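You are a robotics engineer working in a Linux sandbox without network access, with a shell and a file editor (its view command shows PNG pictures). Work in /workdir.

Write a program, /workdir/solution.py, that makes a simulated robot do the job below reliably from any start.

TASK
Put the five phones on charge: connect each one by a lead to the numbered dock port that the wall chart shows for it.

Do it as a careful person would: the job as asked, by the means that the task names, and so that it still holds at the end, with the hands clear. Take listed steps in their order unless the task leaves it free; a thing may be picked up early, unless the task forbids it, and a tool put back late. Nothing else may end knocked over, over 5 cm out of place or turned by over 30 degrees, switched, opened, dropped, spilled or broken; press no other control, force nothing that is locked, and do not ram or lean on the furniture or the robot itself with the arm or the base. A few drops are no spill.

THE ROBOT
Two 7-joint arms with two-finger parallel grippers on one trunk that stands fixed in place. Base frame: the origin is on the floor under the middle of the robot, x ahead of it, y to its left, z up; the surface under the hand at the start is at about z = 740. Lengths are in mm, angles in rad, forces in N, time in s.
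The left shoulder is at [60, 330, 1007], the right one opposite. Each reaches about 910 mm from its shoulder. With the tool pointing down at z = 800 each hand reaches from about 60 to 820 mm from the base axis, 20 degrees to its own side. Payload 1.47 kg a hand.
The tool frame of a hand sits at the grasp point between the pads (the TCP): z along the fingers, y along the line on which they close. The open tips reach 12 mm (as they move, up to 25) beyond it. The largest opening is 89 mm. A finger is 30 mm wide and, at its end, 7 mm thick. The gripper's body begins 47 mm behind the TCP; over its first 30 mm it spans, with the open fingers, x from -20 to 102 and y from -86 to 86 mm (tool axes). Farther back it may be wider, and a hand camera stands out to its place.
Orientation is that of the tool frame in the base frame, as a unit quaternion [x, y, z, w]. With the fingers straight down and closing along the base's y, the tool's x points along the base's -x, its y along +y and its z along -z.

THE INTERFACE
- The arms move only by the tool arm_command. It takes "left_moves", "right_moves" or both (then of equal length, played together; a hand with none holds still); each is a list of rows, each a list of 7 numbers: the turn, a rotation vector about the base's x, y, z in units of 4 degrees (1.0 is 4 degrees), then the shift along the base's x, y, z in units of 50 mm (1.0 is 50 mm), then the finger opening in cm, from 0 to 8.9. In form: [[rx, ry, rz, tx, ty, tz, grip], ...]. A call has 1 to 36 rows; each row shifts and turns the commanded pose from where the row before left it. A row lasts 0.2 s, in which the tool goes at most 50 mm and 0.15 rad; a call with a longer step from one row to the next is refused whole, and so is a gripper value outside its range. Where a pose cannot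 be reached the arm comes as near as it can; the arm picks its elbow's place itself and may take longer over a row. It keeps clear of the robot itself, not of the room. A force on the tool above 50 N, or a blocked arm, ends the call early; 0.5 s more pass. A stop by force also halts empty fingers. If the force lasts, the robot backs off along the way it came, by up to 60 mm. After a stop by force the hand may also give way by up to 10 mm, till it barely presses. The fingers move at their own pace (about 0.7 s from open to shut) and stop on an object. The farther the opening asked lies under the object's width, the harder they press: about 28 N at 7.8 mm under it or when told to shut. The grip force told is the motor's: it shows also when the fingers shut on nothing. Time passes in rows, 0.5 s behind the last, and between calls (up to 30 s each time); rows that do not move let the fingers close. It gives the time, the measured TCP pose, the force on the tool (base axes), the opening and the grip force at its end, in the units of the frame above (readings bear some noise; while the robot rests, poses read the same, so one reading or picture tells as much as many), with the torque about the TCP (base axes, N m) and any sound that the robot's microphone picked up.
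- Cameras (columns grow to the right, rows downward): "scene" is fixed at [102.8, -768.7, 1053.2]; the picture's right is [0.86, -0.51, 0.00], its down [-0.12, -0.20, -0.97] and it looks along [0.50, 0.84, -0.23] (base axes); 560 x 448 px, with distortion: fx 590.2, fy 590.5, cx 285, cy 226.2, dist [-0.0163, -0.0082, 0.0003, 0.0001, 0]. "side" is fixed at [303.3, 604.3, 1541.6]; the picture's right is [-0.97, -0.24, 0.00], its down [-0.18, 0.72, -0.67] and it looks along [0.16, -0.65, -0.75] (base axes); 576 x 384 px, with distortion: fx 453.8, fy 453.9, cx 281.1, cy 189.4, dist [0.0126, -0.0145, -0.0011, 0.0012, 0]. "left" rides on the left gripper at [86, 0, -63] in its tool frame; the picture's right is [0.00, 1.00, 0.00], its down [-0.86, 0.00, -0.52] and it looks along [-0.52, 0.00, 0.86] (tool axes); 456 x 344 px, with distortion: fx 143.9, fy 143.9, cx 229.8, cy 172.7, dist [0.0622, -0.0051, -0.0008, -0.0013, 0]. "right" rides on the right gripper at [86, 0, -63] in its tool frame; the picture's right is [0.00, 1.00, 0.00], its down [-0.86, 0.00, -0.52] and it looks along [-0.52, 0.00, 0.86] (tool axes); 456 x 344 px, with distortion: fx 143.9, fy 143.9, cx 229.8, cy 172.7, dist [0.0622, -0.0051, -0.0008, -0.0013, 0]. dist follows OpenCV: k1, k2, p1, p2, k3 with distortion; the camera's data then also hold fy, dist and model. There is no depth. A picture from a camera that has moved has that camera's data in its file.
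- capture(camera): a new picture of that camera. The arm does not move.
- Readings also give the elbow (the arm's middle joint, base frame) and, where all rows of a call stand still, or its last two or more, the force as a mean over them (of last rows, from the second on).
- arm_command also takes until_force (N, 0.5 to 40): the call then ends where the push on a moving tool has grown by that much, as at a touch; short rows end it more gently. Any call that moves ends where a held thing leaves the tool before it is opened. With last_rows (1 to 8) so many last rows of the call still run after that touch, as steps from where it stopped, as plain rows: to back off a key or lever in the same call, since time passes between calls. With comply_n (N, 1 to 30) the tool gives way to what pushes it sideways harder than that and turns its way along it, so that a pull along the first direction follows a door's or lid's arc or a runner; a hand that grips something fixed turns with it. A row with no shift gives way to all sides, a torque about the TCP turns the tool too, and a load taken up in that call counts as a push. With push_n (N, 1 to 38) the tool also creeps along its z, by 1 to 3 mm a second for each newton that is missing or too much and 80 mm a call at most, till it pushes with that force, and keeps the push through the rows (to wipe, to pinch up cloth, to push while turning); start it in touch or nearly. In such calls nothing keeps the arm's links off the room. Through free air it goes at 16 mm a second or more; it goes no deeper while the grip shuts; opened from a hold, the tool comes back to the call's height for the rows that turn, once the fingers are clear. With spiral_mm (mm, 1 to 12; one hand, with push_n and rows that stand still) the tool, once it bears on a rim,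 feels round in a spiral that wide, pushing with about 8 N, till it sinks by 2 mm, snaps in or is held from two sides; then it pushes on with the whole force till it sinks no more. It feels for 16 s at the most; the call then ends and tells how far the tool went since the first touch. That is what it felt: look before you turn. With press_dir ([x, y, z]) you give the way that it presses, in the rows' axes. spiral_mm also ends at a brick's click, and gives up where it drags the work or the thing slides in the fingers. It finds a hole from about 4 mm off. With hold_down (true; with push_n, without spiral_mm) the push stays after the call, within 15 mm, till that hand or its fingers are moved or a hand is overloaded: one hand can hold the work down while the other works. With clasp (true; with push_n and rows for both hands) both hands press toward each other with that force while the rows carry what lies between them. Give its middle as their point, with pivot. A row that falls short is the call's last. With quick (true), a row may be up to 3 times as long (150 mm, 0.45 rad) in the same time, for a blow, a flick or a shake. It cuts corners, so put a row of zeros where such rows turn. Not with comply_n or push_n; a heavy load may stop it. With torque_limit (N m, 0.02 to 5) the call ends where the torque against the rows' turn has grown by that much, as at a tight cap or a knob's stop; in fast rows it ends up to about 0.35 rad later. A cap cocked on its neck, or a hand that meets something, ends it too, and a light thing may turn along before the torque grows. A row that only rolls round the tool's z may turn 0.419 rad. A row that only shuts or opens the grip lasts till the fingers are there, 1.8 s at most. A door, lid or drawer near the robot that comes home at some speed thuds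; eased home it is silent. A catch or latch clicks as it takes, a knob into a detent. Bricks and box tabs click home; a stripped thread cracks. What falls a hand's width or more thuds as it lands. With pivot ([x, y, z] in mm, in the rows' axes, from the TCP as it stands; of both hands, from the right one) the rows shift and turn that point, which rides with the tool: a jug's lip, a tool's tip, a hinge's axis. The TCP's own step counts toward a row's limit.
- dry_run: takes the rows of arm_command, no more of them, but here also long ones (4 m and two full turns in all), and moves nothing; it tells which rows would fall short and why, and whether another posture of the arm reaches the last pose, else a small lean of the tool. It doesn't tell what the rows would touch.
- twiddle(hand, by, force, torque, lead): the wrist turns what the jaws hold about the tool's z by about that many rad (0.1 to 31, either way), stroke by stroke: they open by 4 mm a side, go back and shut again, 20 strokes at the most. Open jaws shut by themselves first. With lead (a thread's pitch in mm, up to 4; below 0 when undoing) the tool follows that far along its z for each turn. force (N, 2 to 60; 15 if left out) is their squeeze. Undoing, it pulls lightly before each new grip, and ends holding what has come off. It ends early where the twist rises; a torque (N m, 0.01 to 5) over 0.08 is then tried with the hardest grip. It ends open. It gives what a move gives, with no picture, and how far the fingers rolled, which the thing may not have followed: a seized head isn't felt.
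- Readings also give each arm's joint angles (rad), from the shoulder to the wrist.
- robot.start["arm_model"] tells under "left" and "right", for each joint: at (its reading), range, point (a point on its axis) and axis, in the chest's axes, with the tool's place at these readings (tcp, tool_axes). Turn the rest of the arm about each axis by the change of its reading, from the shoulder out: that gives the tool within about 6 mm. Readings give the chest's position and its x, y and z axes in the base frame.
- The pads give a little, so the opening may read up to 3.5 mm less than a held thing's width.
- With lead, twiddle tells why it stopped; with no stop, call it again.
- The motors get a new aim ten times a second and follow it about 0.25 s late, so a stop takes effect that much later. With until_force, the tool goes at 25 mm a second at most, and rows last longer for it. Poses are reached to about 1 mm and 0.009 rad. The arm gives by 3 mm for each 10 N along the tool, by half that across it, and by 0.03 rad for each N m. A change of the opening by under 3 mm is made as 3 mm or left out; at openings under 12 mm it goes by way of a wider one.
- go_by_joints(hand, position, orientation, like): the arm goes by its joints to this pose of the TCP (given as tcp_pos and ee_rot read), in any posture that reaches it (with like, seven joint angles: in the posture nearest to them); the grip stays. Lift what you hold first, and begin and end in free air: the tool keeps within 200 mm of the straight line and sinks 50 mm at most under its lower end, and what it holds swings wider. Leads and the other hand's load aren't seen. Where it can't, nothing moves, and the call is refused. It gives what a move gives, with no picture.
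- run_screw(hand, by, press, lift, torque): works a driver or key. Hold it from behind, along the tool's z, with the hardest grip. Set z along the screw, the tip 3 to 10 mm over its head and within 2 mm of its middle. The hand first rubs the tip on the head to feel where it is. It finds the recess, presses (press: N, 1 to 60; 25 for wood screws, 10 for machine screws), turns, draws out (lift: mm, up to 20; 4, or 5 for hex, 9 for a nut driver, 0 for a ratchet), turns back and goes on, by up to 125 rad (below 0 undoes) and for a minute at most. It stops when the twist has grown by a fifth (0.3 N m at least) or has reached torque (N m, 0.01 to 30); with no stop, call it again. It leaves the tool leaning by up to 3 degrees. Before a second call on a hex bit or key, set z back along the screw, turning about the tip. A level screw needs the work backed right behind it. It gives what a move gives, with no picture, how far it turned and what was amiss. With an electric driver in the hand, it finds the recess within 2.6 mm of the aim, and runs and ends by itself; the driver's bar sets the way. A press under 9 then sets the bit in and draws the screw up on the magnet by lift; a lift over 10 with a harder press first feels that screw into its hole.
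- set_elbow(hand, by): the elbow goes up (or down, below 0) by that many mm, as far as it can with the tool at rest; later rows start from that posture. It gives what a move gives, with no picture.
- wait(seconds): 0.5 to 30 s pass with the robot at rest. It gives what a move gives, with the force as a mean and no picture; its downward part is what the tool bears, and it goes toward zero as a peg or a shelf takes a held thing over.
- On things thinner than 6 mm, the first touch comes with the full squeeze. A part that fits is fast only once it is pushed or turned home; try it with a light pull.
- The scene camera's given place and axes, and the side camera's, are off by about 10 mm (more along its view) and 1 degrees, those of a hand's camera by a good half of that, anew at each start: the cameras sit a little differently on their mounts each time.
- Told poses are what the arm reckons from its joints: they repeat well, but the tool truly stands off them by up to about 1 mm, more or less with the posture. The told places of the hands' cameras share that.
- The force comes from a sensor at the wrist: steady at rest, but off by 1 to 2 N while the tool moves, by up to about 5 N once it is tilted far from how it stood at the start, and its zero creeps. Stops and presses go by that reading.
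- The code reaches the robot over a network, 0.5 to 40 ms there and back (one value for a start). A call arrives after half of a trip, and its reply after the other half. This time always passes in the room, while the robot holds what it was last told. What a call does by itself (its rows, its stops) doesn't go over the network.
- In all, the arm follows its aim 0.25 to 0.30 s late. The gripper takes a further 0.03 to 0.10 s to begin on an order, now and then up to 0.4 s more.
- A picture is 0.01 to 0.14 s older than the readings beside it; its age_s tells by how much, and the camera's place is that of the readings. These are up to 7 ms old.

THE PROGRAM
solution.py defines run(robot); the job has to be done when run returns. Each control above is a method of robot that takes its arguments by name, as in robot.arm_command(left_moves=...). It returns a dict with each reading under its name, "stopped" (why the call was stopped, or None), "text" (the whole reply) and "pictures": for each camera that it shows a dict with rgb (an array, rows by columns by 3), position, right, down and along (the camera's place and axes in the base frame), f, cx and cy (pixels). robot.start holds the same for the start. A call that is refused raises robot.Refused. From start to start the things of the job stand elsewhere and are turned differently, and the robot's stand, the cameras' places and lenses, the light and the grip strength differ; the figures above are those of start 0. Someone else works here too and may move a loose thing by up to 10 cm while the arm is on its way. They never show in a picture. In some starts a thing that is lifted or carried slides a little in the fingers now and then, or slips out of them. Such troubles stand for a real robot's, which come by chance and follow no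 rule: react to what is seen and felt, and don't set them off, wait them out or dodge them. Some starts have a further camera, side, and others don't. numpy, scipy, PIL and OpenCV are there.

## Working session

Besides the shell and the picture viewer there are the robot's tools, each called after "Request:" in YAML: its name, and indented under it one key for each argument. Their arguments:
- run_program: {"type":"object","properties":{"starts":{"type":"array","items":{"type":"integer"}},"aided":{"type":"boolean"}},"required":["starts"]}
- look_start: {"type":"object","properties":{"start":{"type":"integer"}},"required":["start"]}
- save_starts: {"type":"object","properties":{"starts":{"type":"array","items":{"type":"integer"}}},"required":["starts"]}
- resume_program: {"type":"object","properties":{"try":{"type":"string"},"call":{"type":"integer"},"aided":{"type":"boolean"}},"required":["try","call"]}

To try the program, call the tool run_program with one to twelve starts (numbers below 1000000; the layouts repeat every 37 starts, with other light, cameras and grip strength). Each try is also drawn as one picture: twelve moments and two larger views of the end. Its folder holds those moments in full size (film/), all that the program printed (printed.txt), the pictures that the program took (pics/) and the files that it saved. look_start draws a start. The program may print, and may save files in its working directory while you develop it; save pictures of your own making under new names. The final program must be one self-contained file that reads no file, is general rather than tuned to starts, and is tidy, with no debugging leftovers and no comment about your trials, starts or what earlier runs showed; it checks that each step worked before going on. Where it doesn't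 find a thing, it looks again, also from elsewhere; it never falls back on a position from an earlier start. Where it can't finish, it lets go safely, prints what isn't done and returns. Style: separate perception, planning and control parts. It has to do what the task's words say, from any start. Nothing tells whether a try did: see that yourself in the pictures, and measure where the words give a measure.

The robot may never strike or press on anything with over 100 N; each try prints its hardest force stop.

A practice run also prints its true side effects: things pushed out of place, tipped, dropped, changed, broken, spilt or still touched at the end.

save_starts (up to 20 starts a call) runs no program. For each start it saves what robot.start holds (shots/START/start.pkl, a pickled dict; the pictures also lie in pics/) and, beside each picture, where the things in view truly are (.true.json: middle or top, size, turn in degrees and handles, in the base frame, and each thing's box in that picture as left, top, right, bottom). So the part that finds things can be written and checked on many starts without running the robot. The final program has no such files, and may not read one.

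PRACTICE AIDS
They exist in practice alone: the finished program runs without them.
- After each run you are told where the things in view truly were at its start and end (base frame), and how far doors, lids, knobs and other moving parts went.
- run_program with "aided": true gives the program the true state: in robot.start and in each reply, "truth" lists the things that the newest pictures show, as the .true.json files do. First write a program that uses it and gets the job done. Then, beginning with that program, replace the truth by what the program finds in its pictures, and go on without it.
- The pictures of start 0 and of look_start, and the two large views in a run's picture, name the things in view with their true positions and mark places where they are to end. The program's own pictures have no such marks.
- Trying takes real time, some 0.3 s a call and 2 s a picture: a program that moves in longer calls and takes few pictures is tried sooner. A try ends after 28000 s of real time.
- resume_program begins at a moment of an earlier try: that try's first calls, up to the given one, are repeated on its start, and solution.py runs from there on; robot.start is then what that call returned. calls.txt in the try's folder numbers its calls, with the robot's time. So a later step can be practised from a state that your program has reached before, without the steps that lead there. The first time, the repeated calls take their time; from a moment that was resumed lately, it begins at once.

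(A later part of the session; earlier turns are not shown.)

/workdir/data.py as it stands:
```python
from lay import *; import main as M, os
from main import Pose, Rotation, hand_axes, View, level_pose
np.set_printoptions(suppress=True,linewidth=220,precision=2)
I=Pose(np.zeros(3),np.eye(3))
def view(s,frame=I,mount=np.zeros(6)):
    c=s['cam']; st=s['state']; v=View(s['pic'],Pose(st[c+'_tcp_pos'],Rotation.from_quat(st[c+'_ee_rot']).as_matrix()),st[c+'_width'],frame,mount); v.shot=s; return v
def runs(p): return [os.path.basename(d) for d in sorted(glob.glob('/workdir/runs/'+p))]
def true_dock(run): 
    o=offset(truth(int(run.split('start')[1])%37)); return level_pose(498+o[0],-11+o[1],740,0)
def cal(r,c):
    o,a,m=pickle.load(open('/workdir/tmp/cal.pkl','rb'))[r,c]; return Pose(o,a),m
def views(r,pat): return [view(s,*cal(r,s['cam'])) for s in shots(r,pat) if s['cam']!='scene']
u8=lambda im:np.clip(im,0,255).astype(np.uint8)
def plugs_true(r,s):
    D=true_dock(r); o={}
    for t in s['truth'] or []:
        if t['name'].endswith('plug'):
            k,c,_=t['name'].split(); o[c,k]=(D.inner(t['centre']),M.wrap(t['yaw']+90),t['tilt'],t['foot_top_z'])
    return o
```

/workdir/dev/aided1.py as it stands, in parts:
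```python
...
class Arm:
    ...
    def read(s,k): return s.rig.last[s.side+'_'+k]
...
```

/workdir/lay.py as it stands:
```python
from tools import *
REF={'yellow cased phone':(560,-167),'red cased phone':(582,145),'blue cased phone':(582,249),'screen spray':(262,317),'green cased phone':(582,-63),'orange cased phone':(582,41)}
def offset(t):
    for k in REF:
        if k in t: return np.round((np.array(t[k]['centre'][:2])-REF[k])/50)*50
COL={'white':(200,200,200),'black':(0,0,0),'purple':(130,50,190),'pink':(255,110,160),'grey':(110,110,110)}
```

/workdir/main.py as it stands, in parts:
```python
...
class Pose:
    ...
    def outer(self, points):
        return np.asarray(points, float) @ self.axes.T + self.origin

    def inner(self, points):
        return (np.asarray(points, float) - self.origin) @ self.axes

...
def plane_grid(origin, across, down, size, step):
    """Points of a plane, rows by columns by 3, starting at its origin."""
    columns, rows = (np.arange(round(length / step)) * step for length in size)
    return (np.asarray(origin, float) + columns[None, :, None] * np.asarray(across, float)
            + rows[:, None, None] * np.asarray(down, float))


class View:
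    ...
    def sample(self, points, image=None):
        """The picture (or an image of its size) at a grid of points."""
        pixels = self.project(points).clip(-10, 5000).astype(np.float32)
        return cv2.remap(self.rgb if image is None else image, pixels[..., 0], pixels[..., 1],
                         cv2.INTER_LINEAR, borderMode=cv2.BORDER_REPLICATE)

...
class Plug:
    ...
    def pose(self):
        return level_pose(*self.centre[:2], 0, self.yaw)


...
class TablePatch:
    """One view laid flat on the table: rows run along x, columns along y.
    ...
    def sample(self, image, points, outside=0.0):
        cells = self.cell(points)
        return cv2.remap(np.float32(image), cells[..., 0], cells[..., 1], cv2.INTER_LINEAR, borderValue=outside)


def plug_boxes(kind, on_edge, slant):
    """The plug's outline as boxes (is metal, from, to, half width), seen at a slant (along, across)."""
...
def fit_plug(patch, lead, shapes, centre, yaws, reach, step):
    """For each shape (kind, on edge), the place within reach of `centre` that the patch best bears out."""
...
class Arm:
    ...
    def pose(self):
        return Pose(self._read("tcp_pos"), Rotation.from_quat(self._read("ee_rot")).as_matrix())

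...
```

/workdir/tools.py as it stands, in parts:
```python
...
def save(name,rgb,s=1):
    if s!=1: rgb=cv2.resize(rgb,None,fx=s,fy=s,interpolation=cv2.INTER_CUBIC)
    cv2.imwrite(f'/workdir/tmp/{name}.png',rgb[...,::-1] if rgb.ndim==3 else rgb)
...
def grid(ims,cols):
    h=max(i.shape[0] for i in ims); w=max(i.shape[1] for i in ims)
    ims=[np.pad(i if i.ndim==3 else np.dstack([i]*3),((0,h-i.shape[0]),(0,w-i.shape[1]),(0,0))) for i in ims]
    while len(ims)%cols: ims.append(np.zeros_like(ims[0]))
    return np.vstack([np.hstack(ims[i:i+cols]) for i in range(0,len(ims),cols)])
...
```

View /workdir/tmp/a.png

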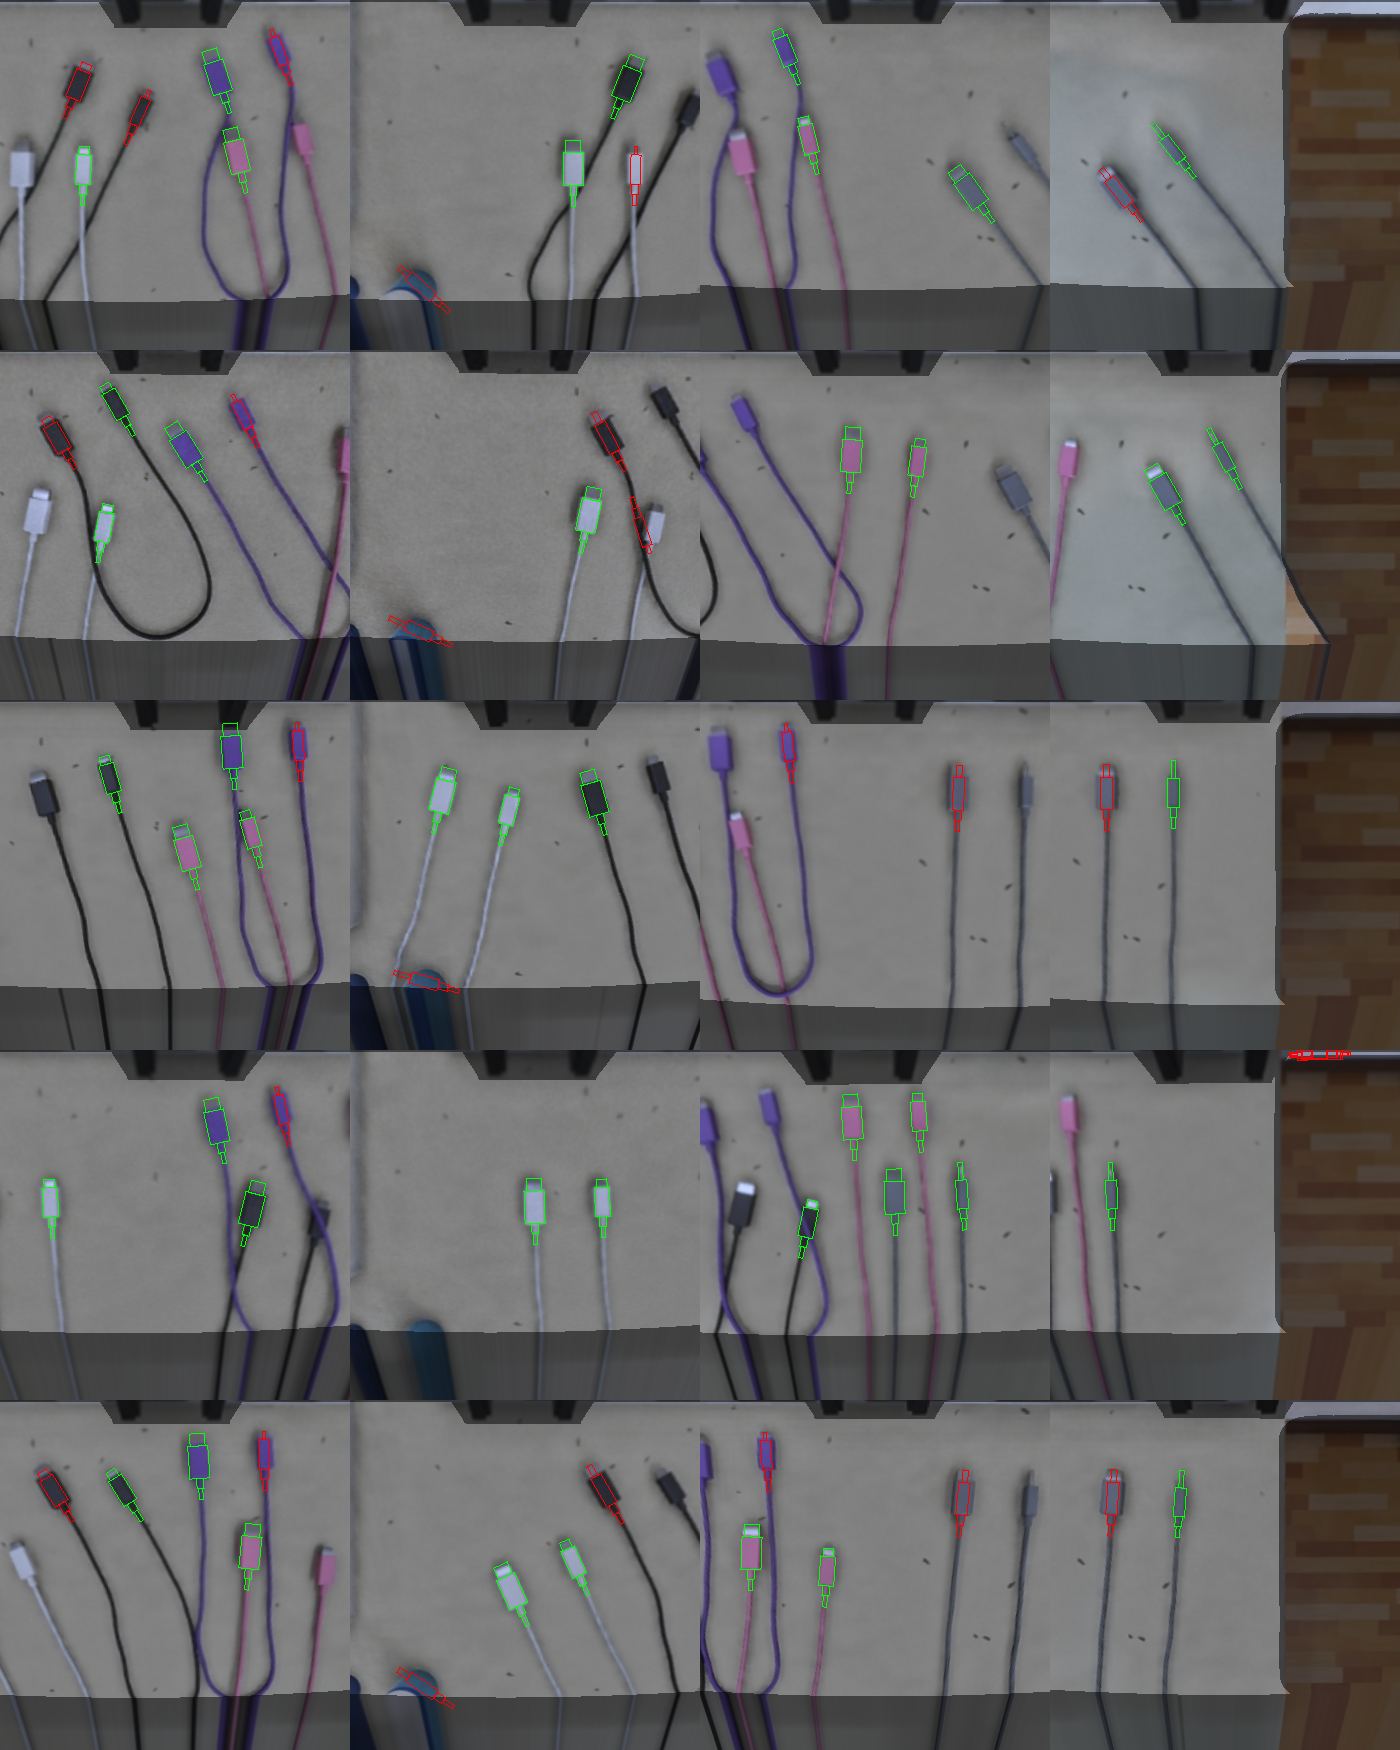

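```bash
cd /workdir; cat > t_close.py <<'E'
from data import *
import time,sys
from collections import defaultdict
E=defaultdict(list); ims=[]; L={l.name:l for l in M.LEADS}
for r in runs(sys.argv[1]):
    for v in views(r,'*over')+views(r,'*near'):
        tag=v.shot['tag']; c=v.hand.outer([60 if tag=='over' else -5,0,0]); T=plugs_true(r,v.shot); k=min(T,key=lambda k:np.linalg.norm(T[k][0][:2]-c[:2])); lead=L[k[0]]
        if abs(T[k][1])>90: continue
        t=time.time(); P=M.TablePatch(v,c[:2]-70,c[:2]+70,.5)
        sh=[(q,e) for q in (M.WIDE,lead.phone_plug) for e in (False,True) if not(e and q is M.ROUND)]
        fits=M.fit_plug(P,lead,sh,T[k][0]+[1,1,0],T[k][1]+np.arange(-8,8.1,1),5,.25); t=time.time()-t
        p=[f for f in fits if f.kind.name==k[1] and not f.on_edge][0]; d=p.pose.inner(T[k][0])[:2]
        E[tag,k[0],k[1]].append([*d,p.yaw-T[k][1],p.fit,p.support-max(f.support for f in fits if f is not p)])
        g=p.pose.outer(M.plane_grid([35,25,0],[0,-1,0],[-1,0,0],(50,80),.4))
        im=np.hstack([u8(P.sample(P.colour*128,g)),np.dstack([u8(128+127*P.sample(P.evidence[lead],g))]*3)]).copy()
        eye=p.pose.inner(P.eye)
        for m,a,b,h in M.plug_boxes(p.kind,p.on_edge,eye[:2]/eye[2]): cv2.rectangle(im,(125+int((25-h)/.4+.5),int((35-a)/.4+.5)),(125+int((25+h)/.4+.5),int((35-b)/.4+.5)),(255,0,0),1)
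        if r[-2:] in('63','69','58'): ims.append(im)
print(t)
for k,a in sorted(E.items()): a=np.array(a); print(k,len(a),'mean',a.mean(0),'sd',a.std(0)[:3],'min',a.min(0)[3:])
save('a',grid(ims[:28],7))
E
python t_close.py '01[01]*'
```

```text
0.12171673774719238
('near', 'black', 'wide') 7 mean [-0.12 -0.84  0.43  0.26  1.85] sd [1.21 1.02 0.9 ] min [ 0.21 -1.75]
('near', 'grey', 'wide') 8 mean [-0.9   0.42 -0.25  0.28 13.64] sd [0.36 0.83 0.83] min [  0.2  -26.06]
('near', 'pink', 'wide') 6 mean [ 0.06  0.18 -0.33  0.3   9.01] sd [0.34 0.84 0.47] min [ 0.24 -0.89]
('near', 'purple', 'wide') 7 mean [-0.62 -0.48 -0.29  0.26  2.15] sd [0.48 0.44 0.88] min [ 0.24 -0.26]
('near', 'white', 'wide') 4 mean [-1.35 -0.42  0.    0.28 12.81] sd [0.65 0.81 1.  ] min [ 0.26 10.92]
('over', 'black', 'wide') 7 mean [-1.26 -0.41  0.29  0.84 97.13] sd [0.61 0.67 0.45] min [ 0.8  82.87]
('over', 'grey', 'round') 1 mean [ 0.8  -0.9   0.    0.53  8.4 ] sd [0. 0. 0.] min [0.53 8.4 ]
('over', 'grey', 'wide') 7 mean [ -1.03   0.3    0.     0.78 140.11] sd [0.35 0.76 0.  ] min [  0.72 125.7 ]
('over', 'pink', 'wide') 6 mean [ -1.36   0.39   0.     0.86 116.05] sd [0.27 0.56 0.58] min [ 0.82 98.4 ]
('over', 'purple', 'wide') 7 mean [-1.69 -0.44  0.14  0.79 84.88] sd [0.49 0.56 0.64] min [ 0.73 62.5 ]
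('over', 'white', 'wide') 4 mean [ -0.91  -0.16   0.25   0.91 132.79] sd [0.54 0.64 0.43] min [  0.89 120.43]
```

View /workdir/tmp/a.png

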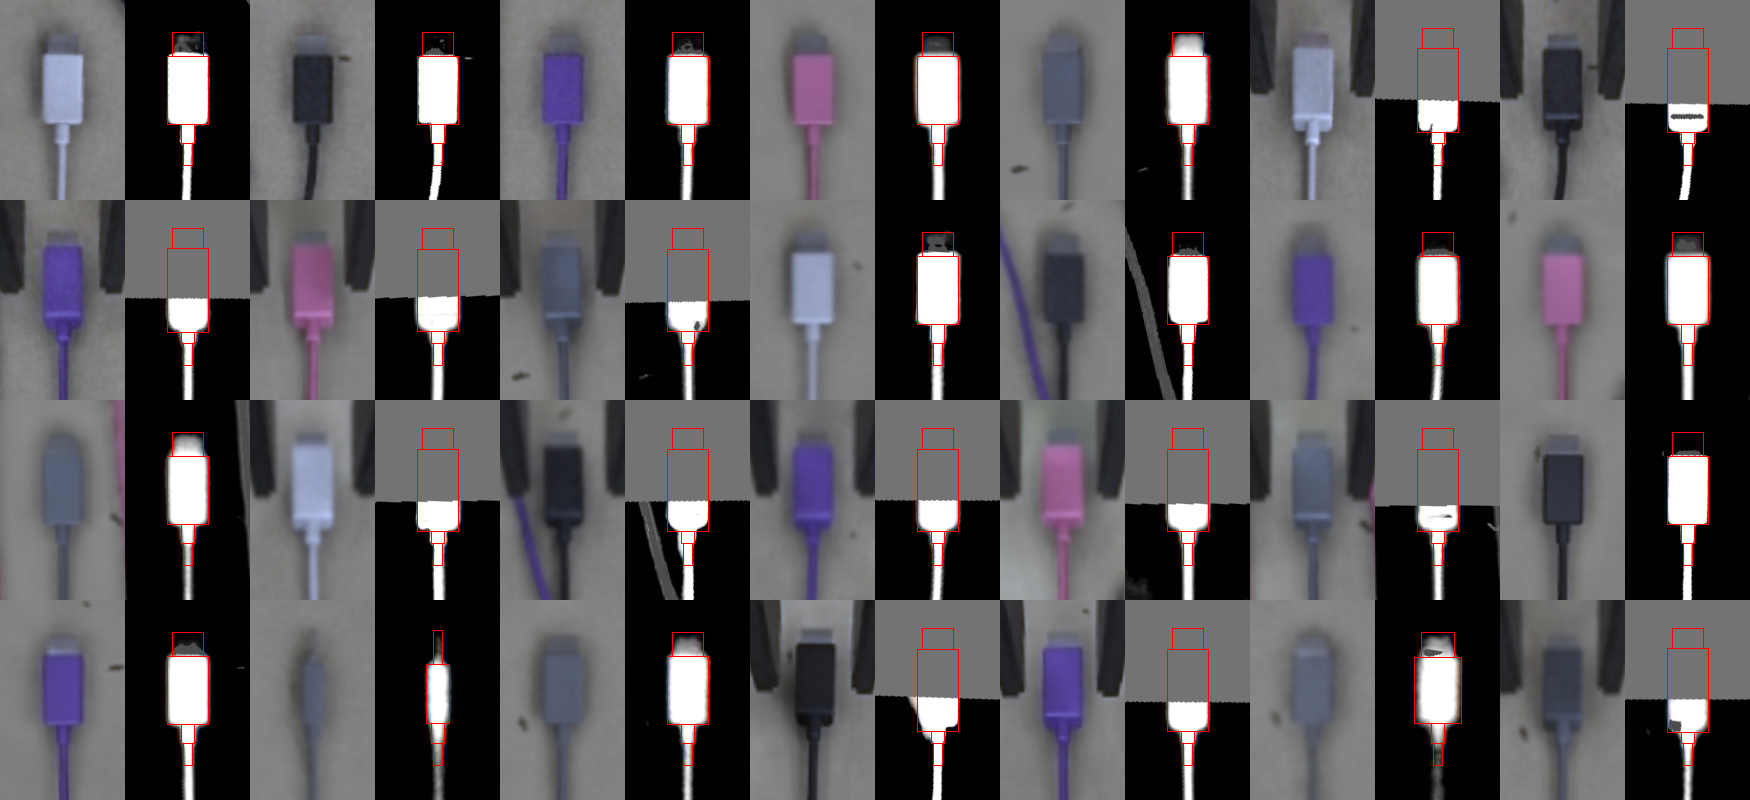

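```bash
cd /workdir; python - <<'E'
import re,numpy as np
for f in ('runs/009_start0/log.txt','runs/009_start7/log.txt'):
    L=open(f).read().split('\n'); 
    for i,l in enumerate(L):
        if l.startswith('PUSH'):
            j=i-1
            while not L[j].startswith(('PRE','PUSH')): j-=1
            num=lambda s:np.array(s.split(),float)
            rows=[[num(x) for x in re.findall(r'\[([-\d. e]+)\]',k)[:3]] for k in L[j+1:i] if ' aim ' in k]
            g=rows[0][0]+[3,0,0]
            print(l[5:40],' '.join(f"({a[0]-g[0]:.0f}:{m[0]-g[0]:.1f} {-(F-rows[0][2])[0]:.0f}N y{(F-rows[0][2])[1]:.0f} z{(F-rows[0][2])[2]:.0f})" for a,m,F in rows[1:]))
E
grep -h -A4 "PUSH" runs/009_start7/log.txt | cut -c1-220 | head -24
```

```text
wide purple plug 0 0 True depth 8.5 (2:0.4 3N y1 z3) (5:1.8 7N y-1 z4) (8:3.2 10N y-1 z5) (11:4.5 11N y1 z2) (14:4.7 16N y-0 z4) (17:8.5 14N y-0 z1)
wide black plug 0 0 True depth 7.0  (2:0.1 3N y0 z3) (5:1.4 7N y1 z3) (8:2.4 10N y0 z3) (11:3.7 14N y1 z2) (14:7.0 15N y2 z3)
slim black plug 0 0 True depth 7.2  (2:0.5 3N y-0 z0) (5:1.5 7N y2 z1) (8:2.4 11N y1 z1) (11:3.4 15N y2 z2) (14:7.2 15N y1 z1)
wide white plug 0 0 True depth 7.9  (2:0.1 4N y1 z3) (5:1.1 7N y-0 z1) (8:2.5 11N y1 z2) (11:3.9 14N y1 z2) (14:7.9 13N y-0 z1)
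wide grey plug 0 0 True depth 9.0 [ (2:0.5 2N y-1 z2) (5:1.9 5N y-0 z2) (8:2.9 9N y-2 z4) (11:3.8 12N y-2 z4) (14:4.6 14N y-0 z3) (17:4.8 20N y-3 z6) (20:9.0 17N y-0 z1)
round grey plug 0 0 True depth 15.4 (2:2.1 0N y-0 z0) (5:3.9 2N y-1 z1) (8:5.6 6N y-0 z3) (11:8.3 5N y0 z0) (14:9.4 9N y0 z2) (17:10.5 14N y-0 z4) (20:11.2 17N y0 z4) (23:15.4 14N y0 z1)
wide purple plug 0 0 True depth 8.8 (2:0.5 3N y-1 z2) (5:2.0 4N y1 z2) (8:4.2 8N y-1 z3) (11:4.6 10N y-1 z3) (14:8.8 9N y1 z2)
slim white plug 0 0 True depth 6.9  (2:0.2 4N y-0 z2) (5:1.1 9N y0 z3) (8:1.8 15N y3 z5) (11:2.6 17N y1 z4) (14:6.9 15N y0 z1)
slim pink plug 0 0 True depth 6.6 [ (2:0.5 2N y-0 z2) (5:1.8 6N y-1 z2) (8:2.3 10N y-2 z4) (11:2.8 13N y-1 z3) (14:4.0 16N y-2 z2) (17:4.2 21N y-1 z3) (20:6.4 22N y-1 z2) (23:6.6 27N y-2 z3)
wide grey plug 0 0 True depth 7.6 [ (2:0.3 3N y-1 z3) (5:1.2 5N y-0 z2) (8:2.1 10N y-3 z4) (11:3.5 11N y-1 z2) (14:3.7 15N y-2 z3) (17:7.1 16N y-1 z1) (20:7.6 17N y0 z-0)
round grey plug 0 0 True depth 13.5 (2:1.7 0N y-0 z0) (5:3.2 3N y-0 z1) (8:4.6 7N y-1 z3) (11:7.7 7N y-1 z3) (14:8.4 11N y-1 z3) (17:9.5 13N y-1 z2) (20:10.2 18N y-1 z4) (23:13.5 16N y-0 z1)
PUSH wide purple plug 0 0 True depth 8.8 [-9.1  1.   2.2] [ 8.8 -0.3  0.5]
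  right t 59.0 aim [ 481.1 -115.5  783.7] at [ 479.7 -115.2  781.3] F [-2.36  1.28 -4.22] w 16.1 25.7   0.4 -2.899
  right t 60.1 aim [ 480.7 -115.   782.6] at [ 479.6 -115.3  781.3] F [-2.    1.78 -3.18] w 16.1 25.7   0.3 -2.899
SEATED wide purple plug [ 8.6 -0.3  0.4] [0.1 0.1 0.2]
  right t 61.7 aim [ 480.7 -115.   782.6] at [ 479.7 -115.3  781.3] F [-0.43 -0.08 -0.15] w 24.0 0.1   0.3 -2.901
--
PUSH slim white plug 0 0 True depth 6.9 [-15.1   0.1   0.8] [6.9 0.3 0.7]
  left t 172.8 aim [484.2 250.3 814.5] at [482.9 249.8 812.8] F [-1.64 -1.88 -1.88] w 12.5 26.0   0.3 -2.093
  left t 173.9 aim [483.9 249.6 814. ] at [482.9 249.8 812.8] F [-1.68 -1.83 -1.93] w 12.5 25.7   0.3 -2.093
SEATED slim white plug [6.4 0.8 1.7] [-0.1  0.2 -0.2]
  left t 175.1 aim [483.9 249.6 814. ] at [484.  249.6 813.7] F [-0.29 -0.04 -0.08] w 19.7 0.1   0.4 -2.086
--
PUSH slim pink plug 0 0 True depth 6.6 [-26.5  -1.5   3.1] [ 6.6 -0.2  0.6]
  right t 231.9 aim [488.1 -66.7 815.9] at [482.6 -63.6 813.3] F [-8.34  2.93 -2.41] w 12.5 25.8   1.0 -1.988
  right t 233.2 aim [485.1 -65.5 815.4] at [482.5 -63.5 813.4] F [-4.47  2.09 -1.55] w 12.5 25.5   0.6 -1.977
SEATED slim pink plug [ 6.  -0.5  2.6] [0.2 0.2 0.5]
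  right t 234.8 aim [485.1 -65.5 815.4] at [482.2 -63.9 813.5] F [-1.59 -1.06 -1.22] w 19.2 0.1   0.9 -1.983
--
PUSH wide grey plug 0 0 True depth 7.6 [-17.2   0.   -0.1] [ 7.6 -0.1  1.2]
  right t 273.0 aim [483.7 -13.9 784.1] at [478.4 -11.1 781.5] F [-4.93  3.99 -4.94] w 16.1 25.8   0.7 -1.894
  right t 274.1 aim [482.1 -12.5 782.9] at [478.3 -11.  781.4] F [-4.27  1.21 -2.36] w 16.1 25.7   0.5 -1.885
SEATED wide grey plug [7.3 0.  1. ] [0.  0.5 0. ]
  right t 275.7 aim [482.1 -12.5 782.9] at [478.1 -11.  781.3] F [-0.77 -0.23 -0.22] w 24.0 0.0   0.5 -1.883
--
```

```bash
cd /workdir; ls -la . src dev runs; wc -l src/*.py dev/*.py; cat mk.py
```

```text
.:
total 140
drwxr-xr-x 10 agent agent  4096 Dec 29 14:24 .
drwxr-xr-x 22 root  root   4096 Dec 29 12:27 ..
drwxr-xr-x  2 agent agent  4096 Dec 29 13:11 __pycache__
-rw-r--r--  1 agent agent  1226 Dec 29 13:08 cam.py
-rw-r--r--  1 agent agent  1083 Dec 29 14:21 data.py
drwxr-xr-x  3 agent agent  4096 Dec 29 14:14 dev
-rw-r--r--  1 agent agent  2729 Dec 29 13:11 explib.py
-rw-r--r--  1 agent agent  2469 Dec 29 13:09 fit1.py
-rw-r--r--  1 agent agent   421 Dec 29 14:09 lay.py
-rw-r--r--  1 agent agent 35085 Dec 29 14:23 main.py
-rw-r--r--  1 agent agent   308 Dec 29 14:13 mk.py
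drwxr-xr-x  2 agent agent  4096 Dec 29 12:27 pics
-rwxr-xr-x  1 agent agent   198 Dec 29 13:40 pr.sh
drwxr-xr-x 17 agent agent  4096 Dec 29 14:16 runs
drwxr-xr-x 39 agent agent  4096 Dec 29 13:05 shots
-rw-r--r--  1 agent agent 12823 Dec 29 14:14 solution.py
drwxr-xr-x  2 agent agent  4096 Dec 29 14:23 src
drwxr-xr-x  3 agent agent  4096 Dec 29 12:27 start0
-rw-r--r--  1 agent agent  1036 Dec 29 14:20 t_cal.py
-rw-r--r--  1 agent agent   400 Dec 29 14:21 t_chart.py
-rw-r--r--  1 agent agent  1502 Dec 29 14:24 t_close.py
-rw-r--r--  1 agent agent  1533 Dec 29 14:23 t_plug.py
drwxr-xr-x  2 agent agent  4096 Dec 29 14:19 tmp
-rw-r--r--  1 agent agent  1114 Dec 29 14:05 tools.py

dev:
total 28
drwxr-xr-x  3 agent agent 4096 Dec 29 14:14 .
drwxr-xr-x 10 agent agent 4096 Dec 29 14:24 ..
drwxr-xr-x  2 agent agent 4096 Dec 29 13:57 __pycache__
-rw-r--r--  1 agent agent 6932 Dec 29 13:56 aided1.py
-rw-r--r--  1 agent agent 1848 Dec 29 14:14 collect.py
-rw-r--r--  1 agent agent 2236 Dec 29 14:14 wrap.py

runs:
total 68
drwxr-xr-x 17 agent agent 4096 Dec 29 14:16 .
drwxr-xr-x 10 agent agent 4096 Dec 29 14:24 ..
drwxr-xr-x  4 agent agent 4096 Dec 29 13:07 003_start0
drwxr-xr-x  4 agent agent 4096 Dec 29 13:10 004_start0
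drwxr-xr-x  4 agent agent 4096 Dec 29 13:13 005_start0
drwxr-xr-x  4 agent agent 4096 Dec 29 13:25 006_start0
drwxr-xr-x  4 agent agent 4096 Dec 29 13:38 007_start0
drwxr-xr-x  4 agent agent 4096 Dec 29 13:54 008_start0
drwxr-xr-x  4 agent agent 4096 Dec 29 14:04 009_start0
drwxr-xr-x  4 agent agent 4096 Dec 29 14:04 009_start7
drwxr-xr-x  4 agent agent 4096 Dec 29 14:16 010_start10
drwxr-xr-x  4 agent agent 4096 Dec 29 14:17 011_start58
drwxr-xr-x  4 agent agent 4096 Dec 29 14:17 011_start61
drwxr-xr-x  4 agent agent 4096 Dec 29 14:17 011_start63
drwxr-xr-x  4 agent agent 4096 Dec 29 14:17 011_start68
drwxr-xr-x  4 agent agent 4096 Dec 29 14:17 011_start69
drwxr-xr-x  4 agent agent 4096 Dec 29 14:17 011_start71

src:
total 60
drwxr-xr-x  2 agent agent 4096 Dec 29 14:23 .
drwxr-xr-x 10 agent agent 4096 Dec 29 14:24 ..
-rw-r--r--  1 agent agent  618 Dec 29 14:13 00_head.py
-rw-r--r--  1 agent agent 2309 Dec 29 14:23 10_things.py
-rw-r--r--  1 agent agent 4273 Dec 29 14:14 20_geometry.py
-rw-r--r--  1 agent agent 4397 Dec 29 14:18 30_view.py
-rw-r--r--  1 agent agent 6404 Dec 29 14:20 35_dock.py
-rw-r--r--  1 agent agent 5627 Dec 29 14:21 40_chart.py
-rw-r--r--  1 agent agent 7654 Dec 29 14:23 45_plugs.py
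-rw-r--r--  1 agent agent 3803 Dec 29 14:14 60_control.py
   16 src/00_head.py
   59 src/10_things.py
  106 src/20_geometry.py
   81 src/30_view.py
  125 src/35_dock.py
  115 src/40_chart.py
  155 src/45_plugs.py
   96 src/60_control.py
   98 dev/aided1.py
   29 dev/collect.py
   35 dev/wrap.py
  915 total
import glob,sys
def source(): return ''.join(open(f).read() for f in sorted(glob.glob('/workdir/src/*.py')))
open('/workdir/main.py','w').write(source())
if len(sys.argv)>1:
    open('/workdir/solution.py','w').write(source()+''.join(open(f'/workdir/dev/{a}.py').read() for a in sys.argv[1:] if a!='final'))
```

```bash
cd /workdir; cat src/00_head.py src/10_things.py src/20_geometry.py src/30_view.py
```

```text
"""Put five phones on charge: lead each one to the dock port that the wall chart gives it.

Parts: known things, geometry, perception, planning, control, and the job itself.
Lengths are in mm, forces in N and angles in degrees unless a name says otherwise.

The dock frame has its origin on the table, under the middle of the dock's face:
x points into the dock, y along it to the left and z up.
"""
from dataclasses import dataclass, field

import cv2
import numpy as np
from scipy import ndimage
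from scipy.optimize import least_squares, linear_sum_assignment, minimize
from scipy.spatial.transform import Rotation


# ======================================================================================
# Known things: sizes and colours, but no places
# ======================================================================================

TABLE_HEIGHT = 740.0
BAYS = 5
PITCH = 104.0
PORT_Y = PITCH * (2 - np.arange(BAYS))          # ports and their labels, from left to right
PHONE_Y = PORT_Y + PITCH / 2                    # phone cradles, from left to right
LABEL_WIDTH, LABEL_HEIGHT, LABEL_Z = 66.6, 30.4, 19.0
PHONE_FACE_X, PHONE_SOCKET_Z, PHONE_TOP = 2.0, 48.7, 56.0
WALL_DISTANCE = 250.0                           # roughly; it only sets the scale of the chart

FINGER_LENGTH = 25.0                            # beyond the TCP, when nearly shut
FINGER_WIDTH = 30.0
FINGER_THICKNESS = 7.0
KNUCKLE_THICKNESS = 11.5                        # from 17 mm above the finger's end


@dataclass(frozen=True)
class PlugKind:
    """A plug's sizes. Places along it count from its middle towards its tip."""
    name: str
    width: float
    height: float
    rear: float         # rear and front of the moulded body
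    front: float
    tip: float
    tip_width: float
    tip_height: float
    grip: float         # where the TCP holds it
    travel: float       # how deep the tip goes into its socket


WIDE = PlugKind("wide", 16.0, 9.0, -14.0, 12.0, 22.0, 12.0, 4.5, -5.0, 8.0)
SLIM = PlugKind("slim", 12.0, 8.0, -11.0, 12.5, 19.0, 8.3, 2.6, -4.5, 6.5)
ROUND = PlugKind("round", 9.0, 9.0, -14.0, 9.0, 23.0, 3.5, 3.5, -8.0, 13.5)
RELIEF_LENGTH, RELIEF_WIDTH = 8.0, 5.5
CORD_LENGTH, CORD_WIDTH = 395.0, 3.2


@dataclass(frozen=True)
class Lead:
    """A lead: a wide plug at one end and `phone_plug` at the other."""
    name: str
    phone_plug: PlugKind
    colour: tuple       # red, green and blue of a lit face, as multiples of the table's
    shades: tuple       # how much darker and lighter it can look


LEADS = (Lead("white", SLIM, (1.16, 1.23, 1.45), (0.72, 1.35)),
         Lead("black", SLIM, (0.31, 0.33, 0.40), (0.30, 1.30)),
         Lead("purple", SLIM, (0.61, 0.48, 1.08), (0.50, 1.45)),
         Lead("pink", SLIM, (1.20, 0.78, 1.14), (0.55, 1.30)),
         Lead("grey", ROUND, (0.65, 0.71, 0.86), (0.68, 1.20)))
METAL_COLOUR, METAL_SHADES = (0.72, 0.75, 0.87), (0.55, 2.2)
TABLE_SHADES = (0.55, 1.2)


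# ======================================================================================
# Geometry
# ======================================================================================

UP = np.array([0.0, 0.0, 1.0])


def turn(axis, degrees):
    return Rotation.from_euler(axis, degrees, degrees=True).as_matrix()


def heading(yaw):
    return np.array([np.cos(np.radians(yaw)), np.sin(np.radians(yaw)), 0.0])


def wrap(degrees):
    return (degrees + 180.0) % 360.0 - 180.0


def hand_axes(yaw=0.0, tilt=0.0, roll=0.0):
    """Tool axes: fingers down and the camera behind them, then tilted ahead, rolled and yawed."""
    return turn("z", yaw) @ turn("x", roll) @ turn("y", -tilt) @ np.diag([-1.0, 1.0, -1.0])


@dataclass
class Pose:
    """A frame, given by its origin and its axes (columns) in an outer frame."""
    origin: np.ndarray
    axes: np.ndarray

    def __post_init__(self):
        self.origin = np.array(self.origin, float)

    def outer(self, points):
        return np.asarray(points, float) @ self.axes.T + self.origin

    def inner(self, points):
        return (np.asarray(points, float) - self.origin) @ self.axes

    def __matmul__(self, other):
        return Pose(self.outer(other.origin), self.axes @ other.axes)

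    def inverse(self):
        return Pose(self.inner(np.zeros(3)), self.axes.T)

    def shifted(self, by):
        return Pose(self.origin + by, self.axes)


class Kinematics:
    """One arm's model: finds a posture, elbow out and clear of the joint limits, for a pose."""

    EASY_POSTURE = np.array([-0.5, 0.7, 1.0, 2.2, -0.8, 0.9, -2.0])
    STIFFNESS = np.array([0.0, 0.5, 1.0, 0.0, 0.0, 0.0, 0.0])
    LIMIT_MARGIN = 0.55

    def __init__(self, start, side):
        model = start["arm_model"][side]
        self.chest = Pose(start["chest position"], np.array(start["chest axes"]).T)
        self.at = np.array(model["at"])
        self.axis = np.array(model["axis"]) / np.linalg.norm(model["axis"], axis=1)[:, None]
        self.point = np.array(model["point"])
        self.low, self.high = np.array(model["range"]).T
        self.low[[1, 5]] = 0.0  # shoulder and wrist stay on one side of their singular postures
        axes = Rotation.from_matrix(np.array(model["tool_axes"]).T).as_matrix()
        self.tool = Pose(model["tcp"], axes)

    def _forward(self, joints):
        """The tool's pose and its Jacobian, in the chest's axes."""
        turns = Rotation.from_rotvec(self.axis * (joints - self.at)[:, None]).as_matrix()
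        frame, axes, points = Pose(np.zeros(3), np.eye(3)), [], []
        for rotation, axis, point in zip(turns, self.axis, self.point):
            axes.append(frame.axes @ axis)
            points.append(frame.outer(point))
            frame = frame @ Pose(point - rotation @ point, rotation)
        tool = frame @ self.tool
        return tool, np.vstack([np.cross(axes, tool.origin - points).T, np.transpose(axes)])

    def posture(self, pose):
        """Joint angles for a pose in the base frame and the least room to a limit (rad), or None."""
        goal = self.chest.inverse() @ pose
        weight = np.repeat([0.1, 30.0], 3)

        def crowding(joints):
            return (np.maximum(joints - self.high + self.LIMIT_MARGIN, 0)
                    + np.minimum(joints - self.low - self.LIMIT_MARGIN, 0))

        def residual(joints):
            tool = self._forward(joints)[0]
            miss = np.r_[tool.origin - goal.origin,
                         Rotation.from_matrix(tool.axes @ goal.axes.T).as_rotvec()]
            return np.r_[weight * miss, 0.1 * self.STIFFNESS * (joints - self.EASY_POSTURE),
                         0.4 * crowding(joints)]

        def jacobian(joints):
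            return np.vstack([weight[:, None] * self._forward(joints)[1], np.diag(0.1 * self.STIFFNESS),
                              np.diag(0.4 * (crowding(joints) != 0))])

        for wrist in (-2.0, 1.0):
            seed = np.r_[self.EASY_POSTURE[:6], wrist]
            fit = least_squares(residual, seed, jacobian, bounds=(self.low, self.high), max_nfev=60,
                                ftol=1e-5)
            if np.abs(fit.fun[:6]).max() < 0.1:
                return fit.x, float(np.minimum(fit.x - self.low, self.high - fit.x).min())
        return None

# ======================================================================================
# Perception: cameras
# ======================================================================================

CAMERA_IN_HAND = np.array([86.3, 0.0, -62.9])


def plane_grid(origin, across, down, size, step):
    """Points of a plane, rows by columns by 3, starting at its origin."""
    columns, rows = (np.arange(round(length / step)) * step for length in size)
    return (np.asarray(origin, float) + columns[None, :, None] * np.asarray(across, float)
            + rows[:, None, None] * np.asarray(down, float))


class View:
    """A picture of a hand's camera, with the means to look up points of the room in it."""

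    def __init__(self, picture, hand_in_base, opening, frame, mount):
        self.rgb = picture["rgb"].astype(np.float32)
        self.grey = self.rgb.mean(axis=2)
        self.focal = np.array([picture["f"], picture.get("fy", picture["f"])])
        self.centre = np.array([picture["cx"], picture["cy"]])
        self.distortion = np.array(picture.get("dist", np.zeros(5)), float)
        self.hand_in_base, self.opening = hand_in_base, opening
        told = np.array([picture["right"], picture["down"], picture["along"]]).T
        self.told_axes = hand_in_base.axes.T @ Rotation.from_matrix(told).as_matrix()
        self.place(frame, mount)

    def place(self, frame, mount):
        """Work in this frame, with this error of the mount (shift and turn in the hand's axes)."""
        tweak = Rotation.from_rotvec(np.radians(mount[3:])).as_matrix()
        self.hand = frame.inverse() @ self.hand_in_base
        self.camera = self.hand @ Pose(CAMERA_IN_HAND + mount[:3], tweak @ self.told_axes)
        return self

    def project(self, points):
        ray = self.camera.inner(points)
        depth = np.maximum(ray[..., 2], 1e-3)
        x, y = ray[..., 0] / depth, ray[..., 1] / depth
        k1, k2, p1, p2, k3 = self.distortion
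        r2 = np.minimum(x * x + y * y, 6.0)
        gain = 1 + r2 * (k1 + r2 * (k2 + r2 * k3))
        bent = np.stack([x * gain + 2 * p1 * x * y + p2 * (r2 + 2 * x * x),
                         y * gain + 2 * p2 * x * y + p1 * (r2 + 2 * y * y)], axis=-1)
        return bent * self.focal + self.centre

    def sample(self, points, image=None):
        """The picture (or an image of its size) at a grid of points."""
        pixels = self.project(points).clip(-10, 5000).astype(np.float32)
        return cv2.remap(self.rgb if image is None else image, pixels[..., 0], pixels[..., 1],
                         cv2.INTER_LINEAR, borderMode=cv2.BORDER_REPLICATE)

    def shows(self, points):
        """Which points lie in the picture and aren't hidden by the gripper."""
        pixels = self.project(points)
        inside = ((pixels > 2) & (pixels < np.array(self.grey.shape[::-1]) - 3)).all(axis=-1)
        eye = self.hand.inner(self.camera.origin)
        ray = self.hand.inner(points) - eye
        reach = (FINGER_WIDTH / 2 - eye[0]) / np.minimum(ray[..., 0], -1e-6)
        y, z = eye[1] + reach * ray[..., 1], eye[2] + reach * ray[..., 2]
        outline = np.interp(z, [-40, -39, -12, 0, FINGER_LENGTH], [400, 90, 32, 17, 11])
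        return inside & ~((z < FINGER_LENGTH + 2) & (np.abs(y) < self.opening / 2 + outline))


def find_edges(view, points, normals, along, reach):
    """Where the picture turns from dark to light near each point, on the way along its normal."""
    pixels = view.project(points)
    tangent = view.project(points + 0.5 * along) - pixels
    across = tangent[:, ::-1] * [-1, 1] / np.linalg.norm(tangent, axis=1)[:, None]
    across *= np.sign(((view.project(points + 0.5 * normals) - pixels) * across).sum(axis=1))[:, None]
    steps = np.arange(-reach - 2, reach + 2.01, 0.25)
    line = pixels[:, None] + steps[None, :, None] * across[:, None]
    profile = ndimage.map_coordinates(view.grey, [line[..., 1], line[..., 0]], order=3, mode="nearest")
    slope = 4 * ndimage.gaussian_filter1d(profile, 2.0, axis=1, order=1)
    best = slope[:, 8:-8].argmax(axis=1) + 8
    before, peak, after = (slope[np.arange(len(best)), best + k] for k in (-1, 0, 1))
    offset = steps[best] + 0.125 * (before - after) / np.minimum(before - 2 * peak + after, -1e-6)
    good = (peak > 0.08 * np.median(view.grey)) & (best > 8) & (best < len(steps) - 9)
    return pixels + offset[:, None] * across, across, good
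```

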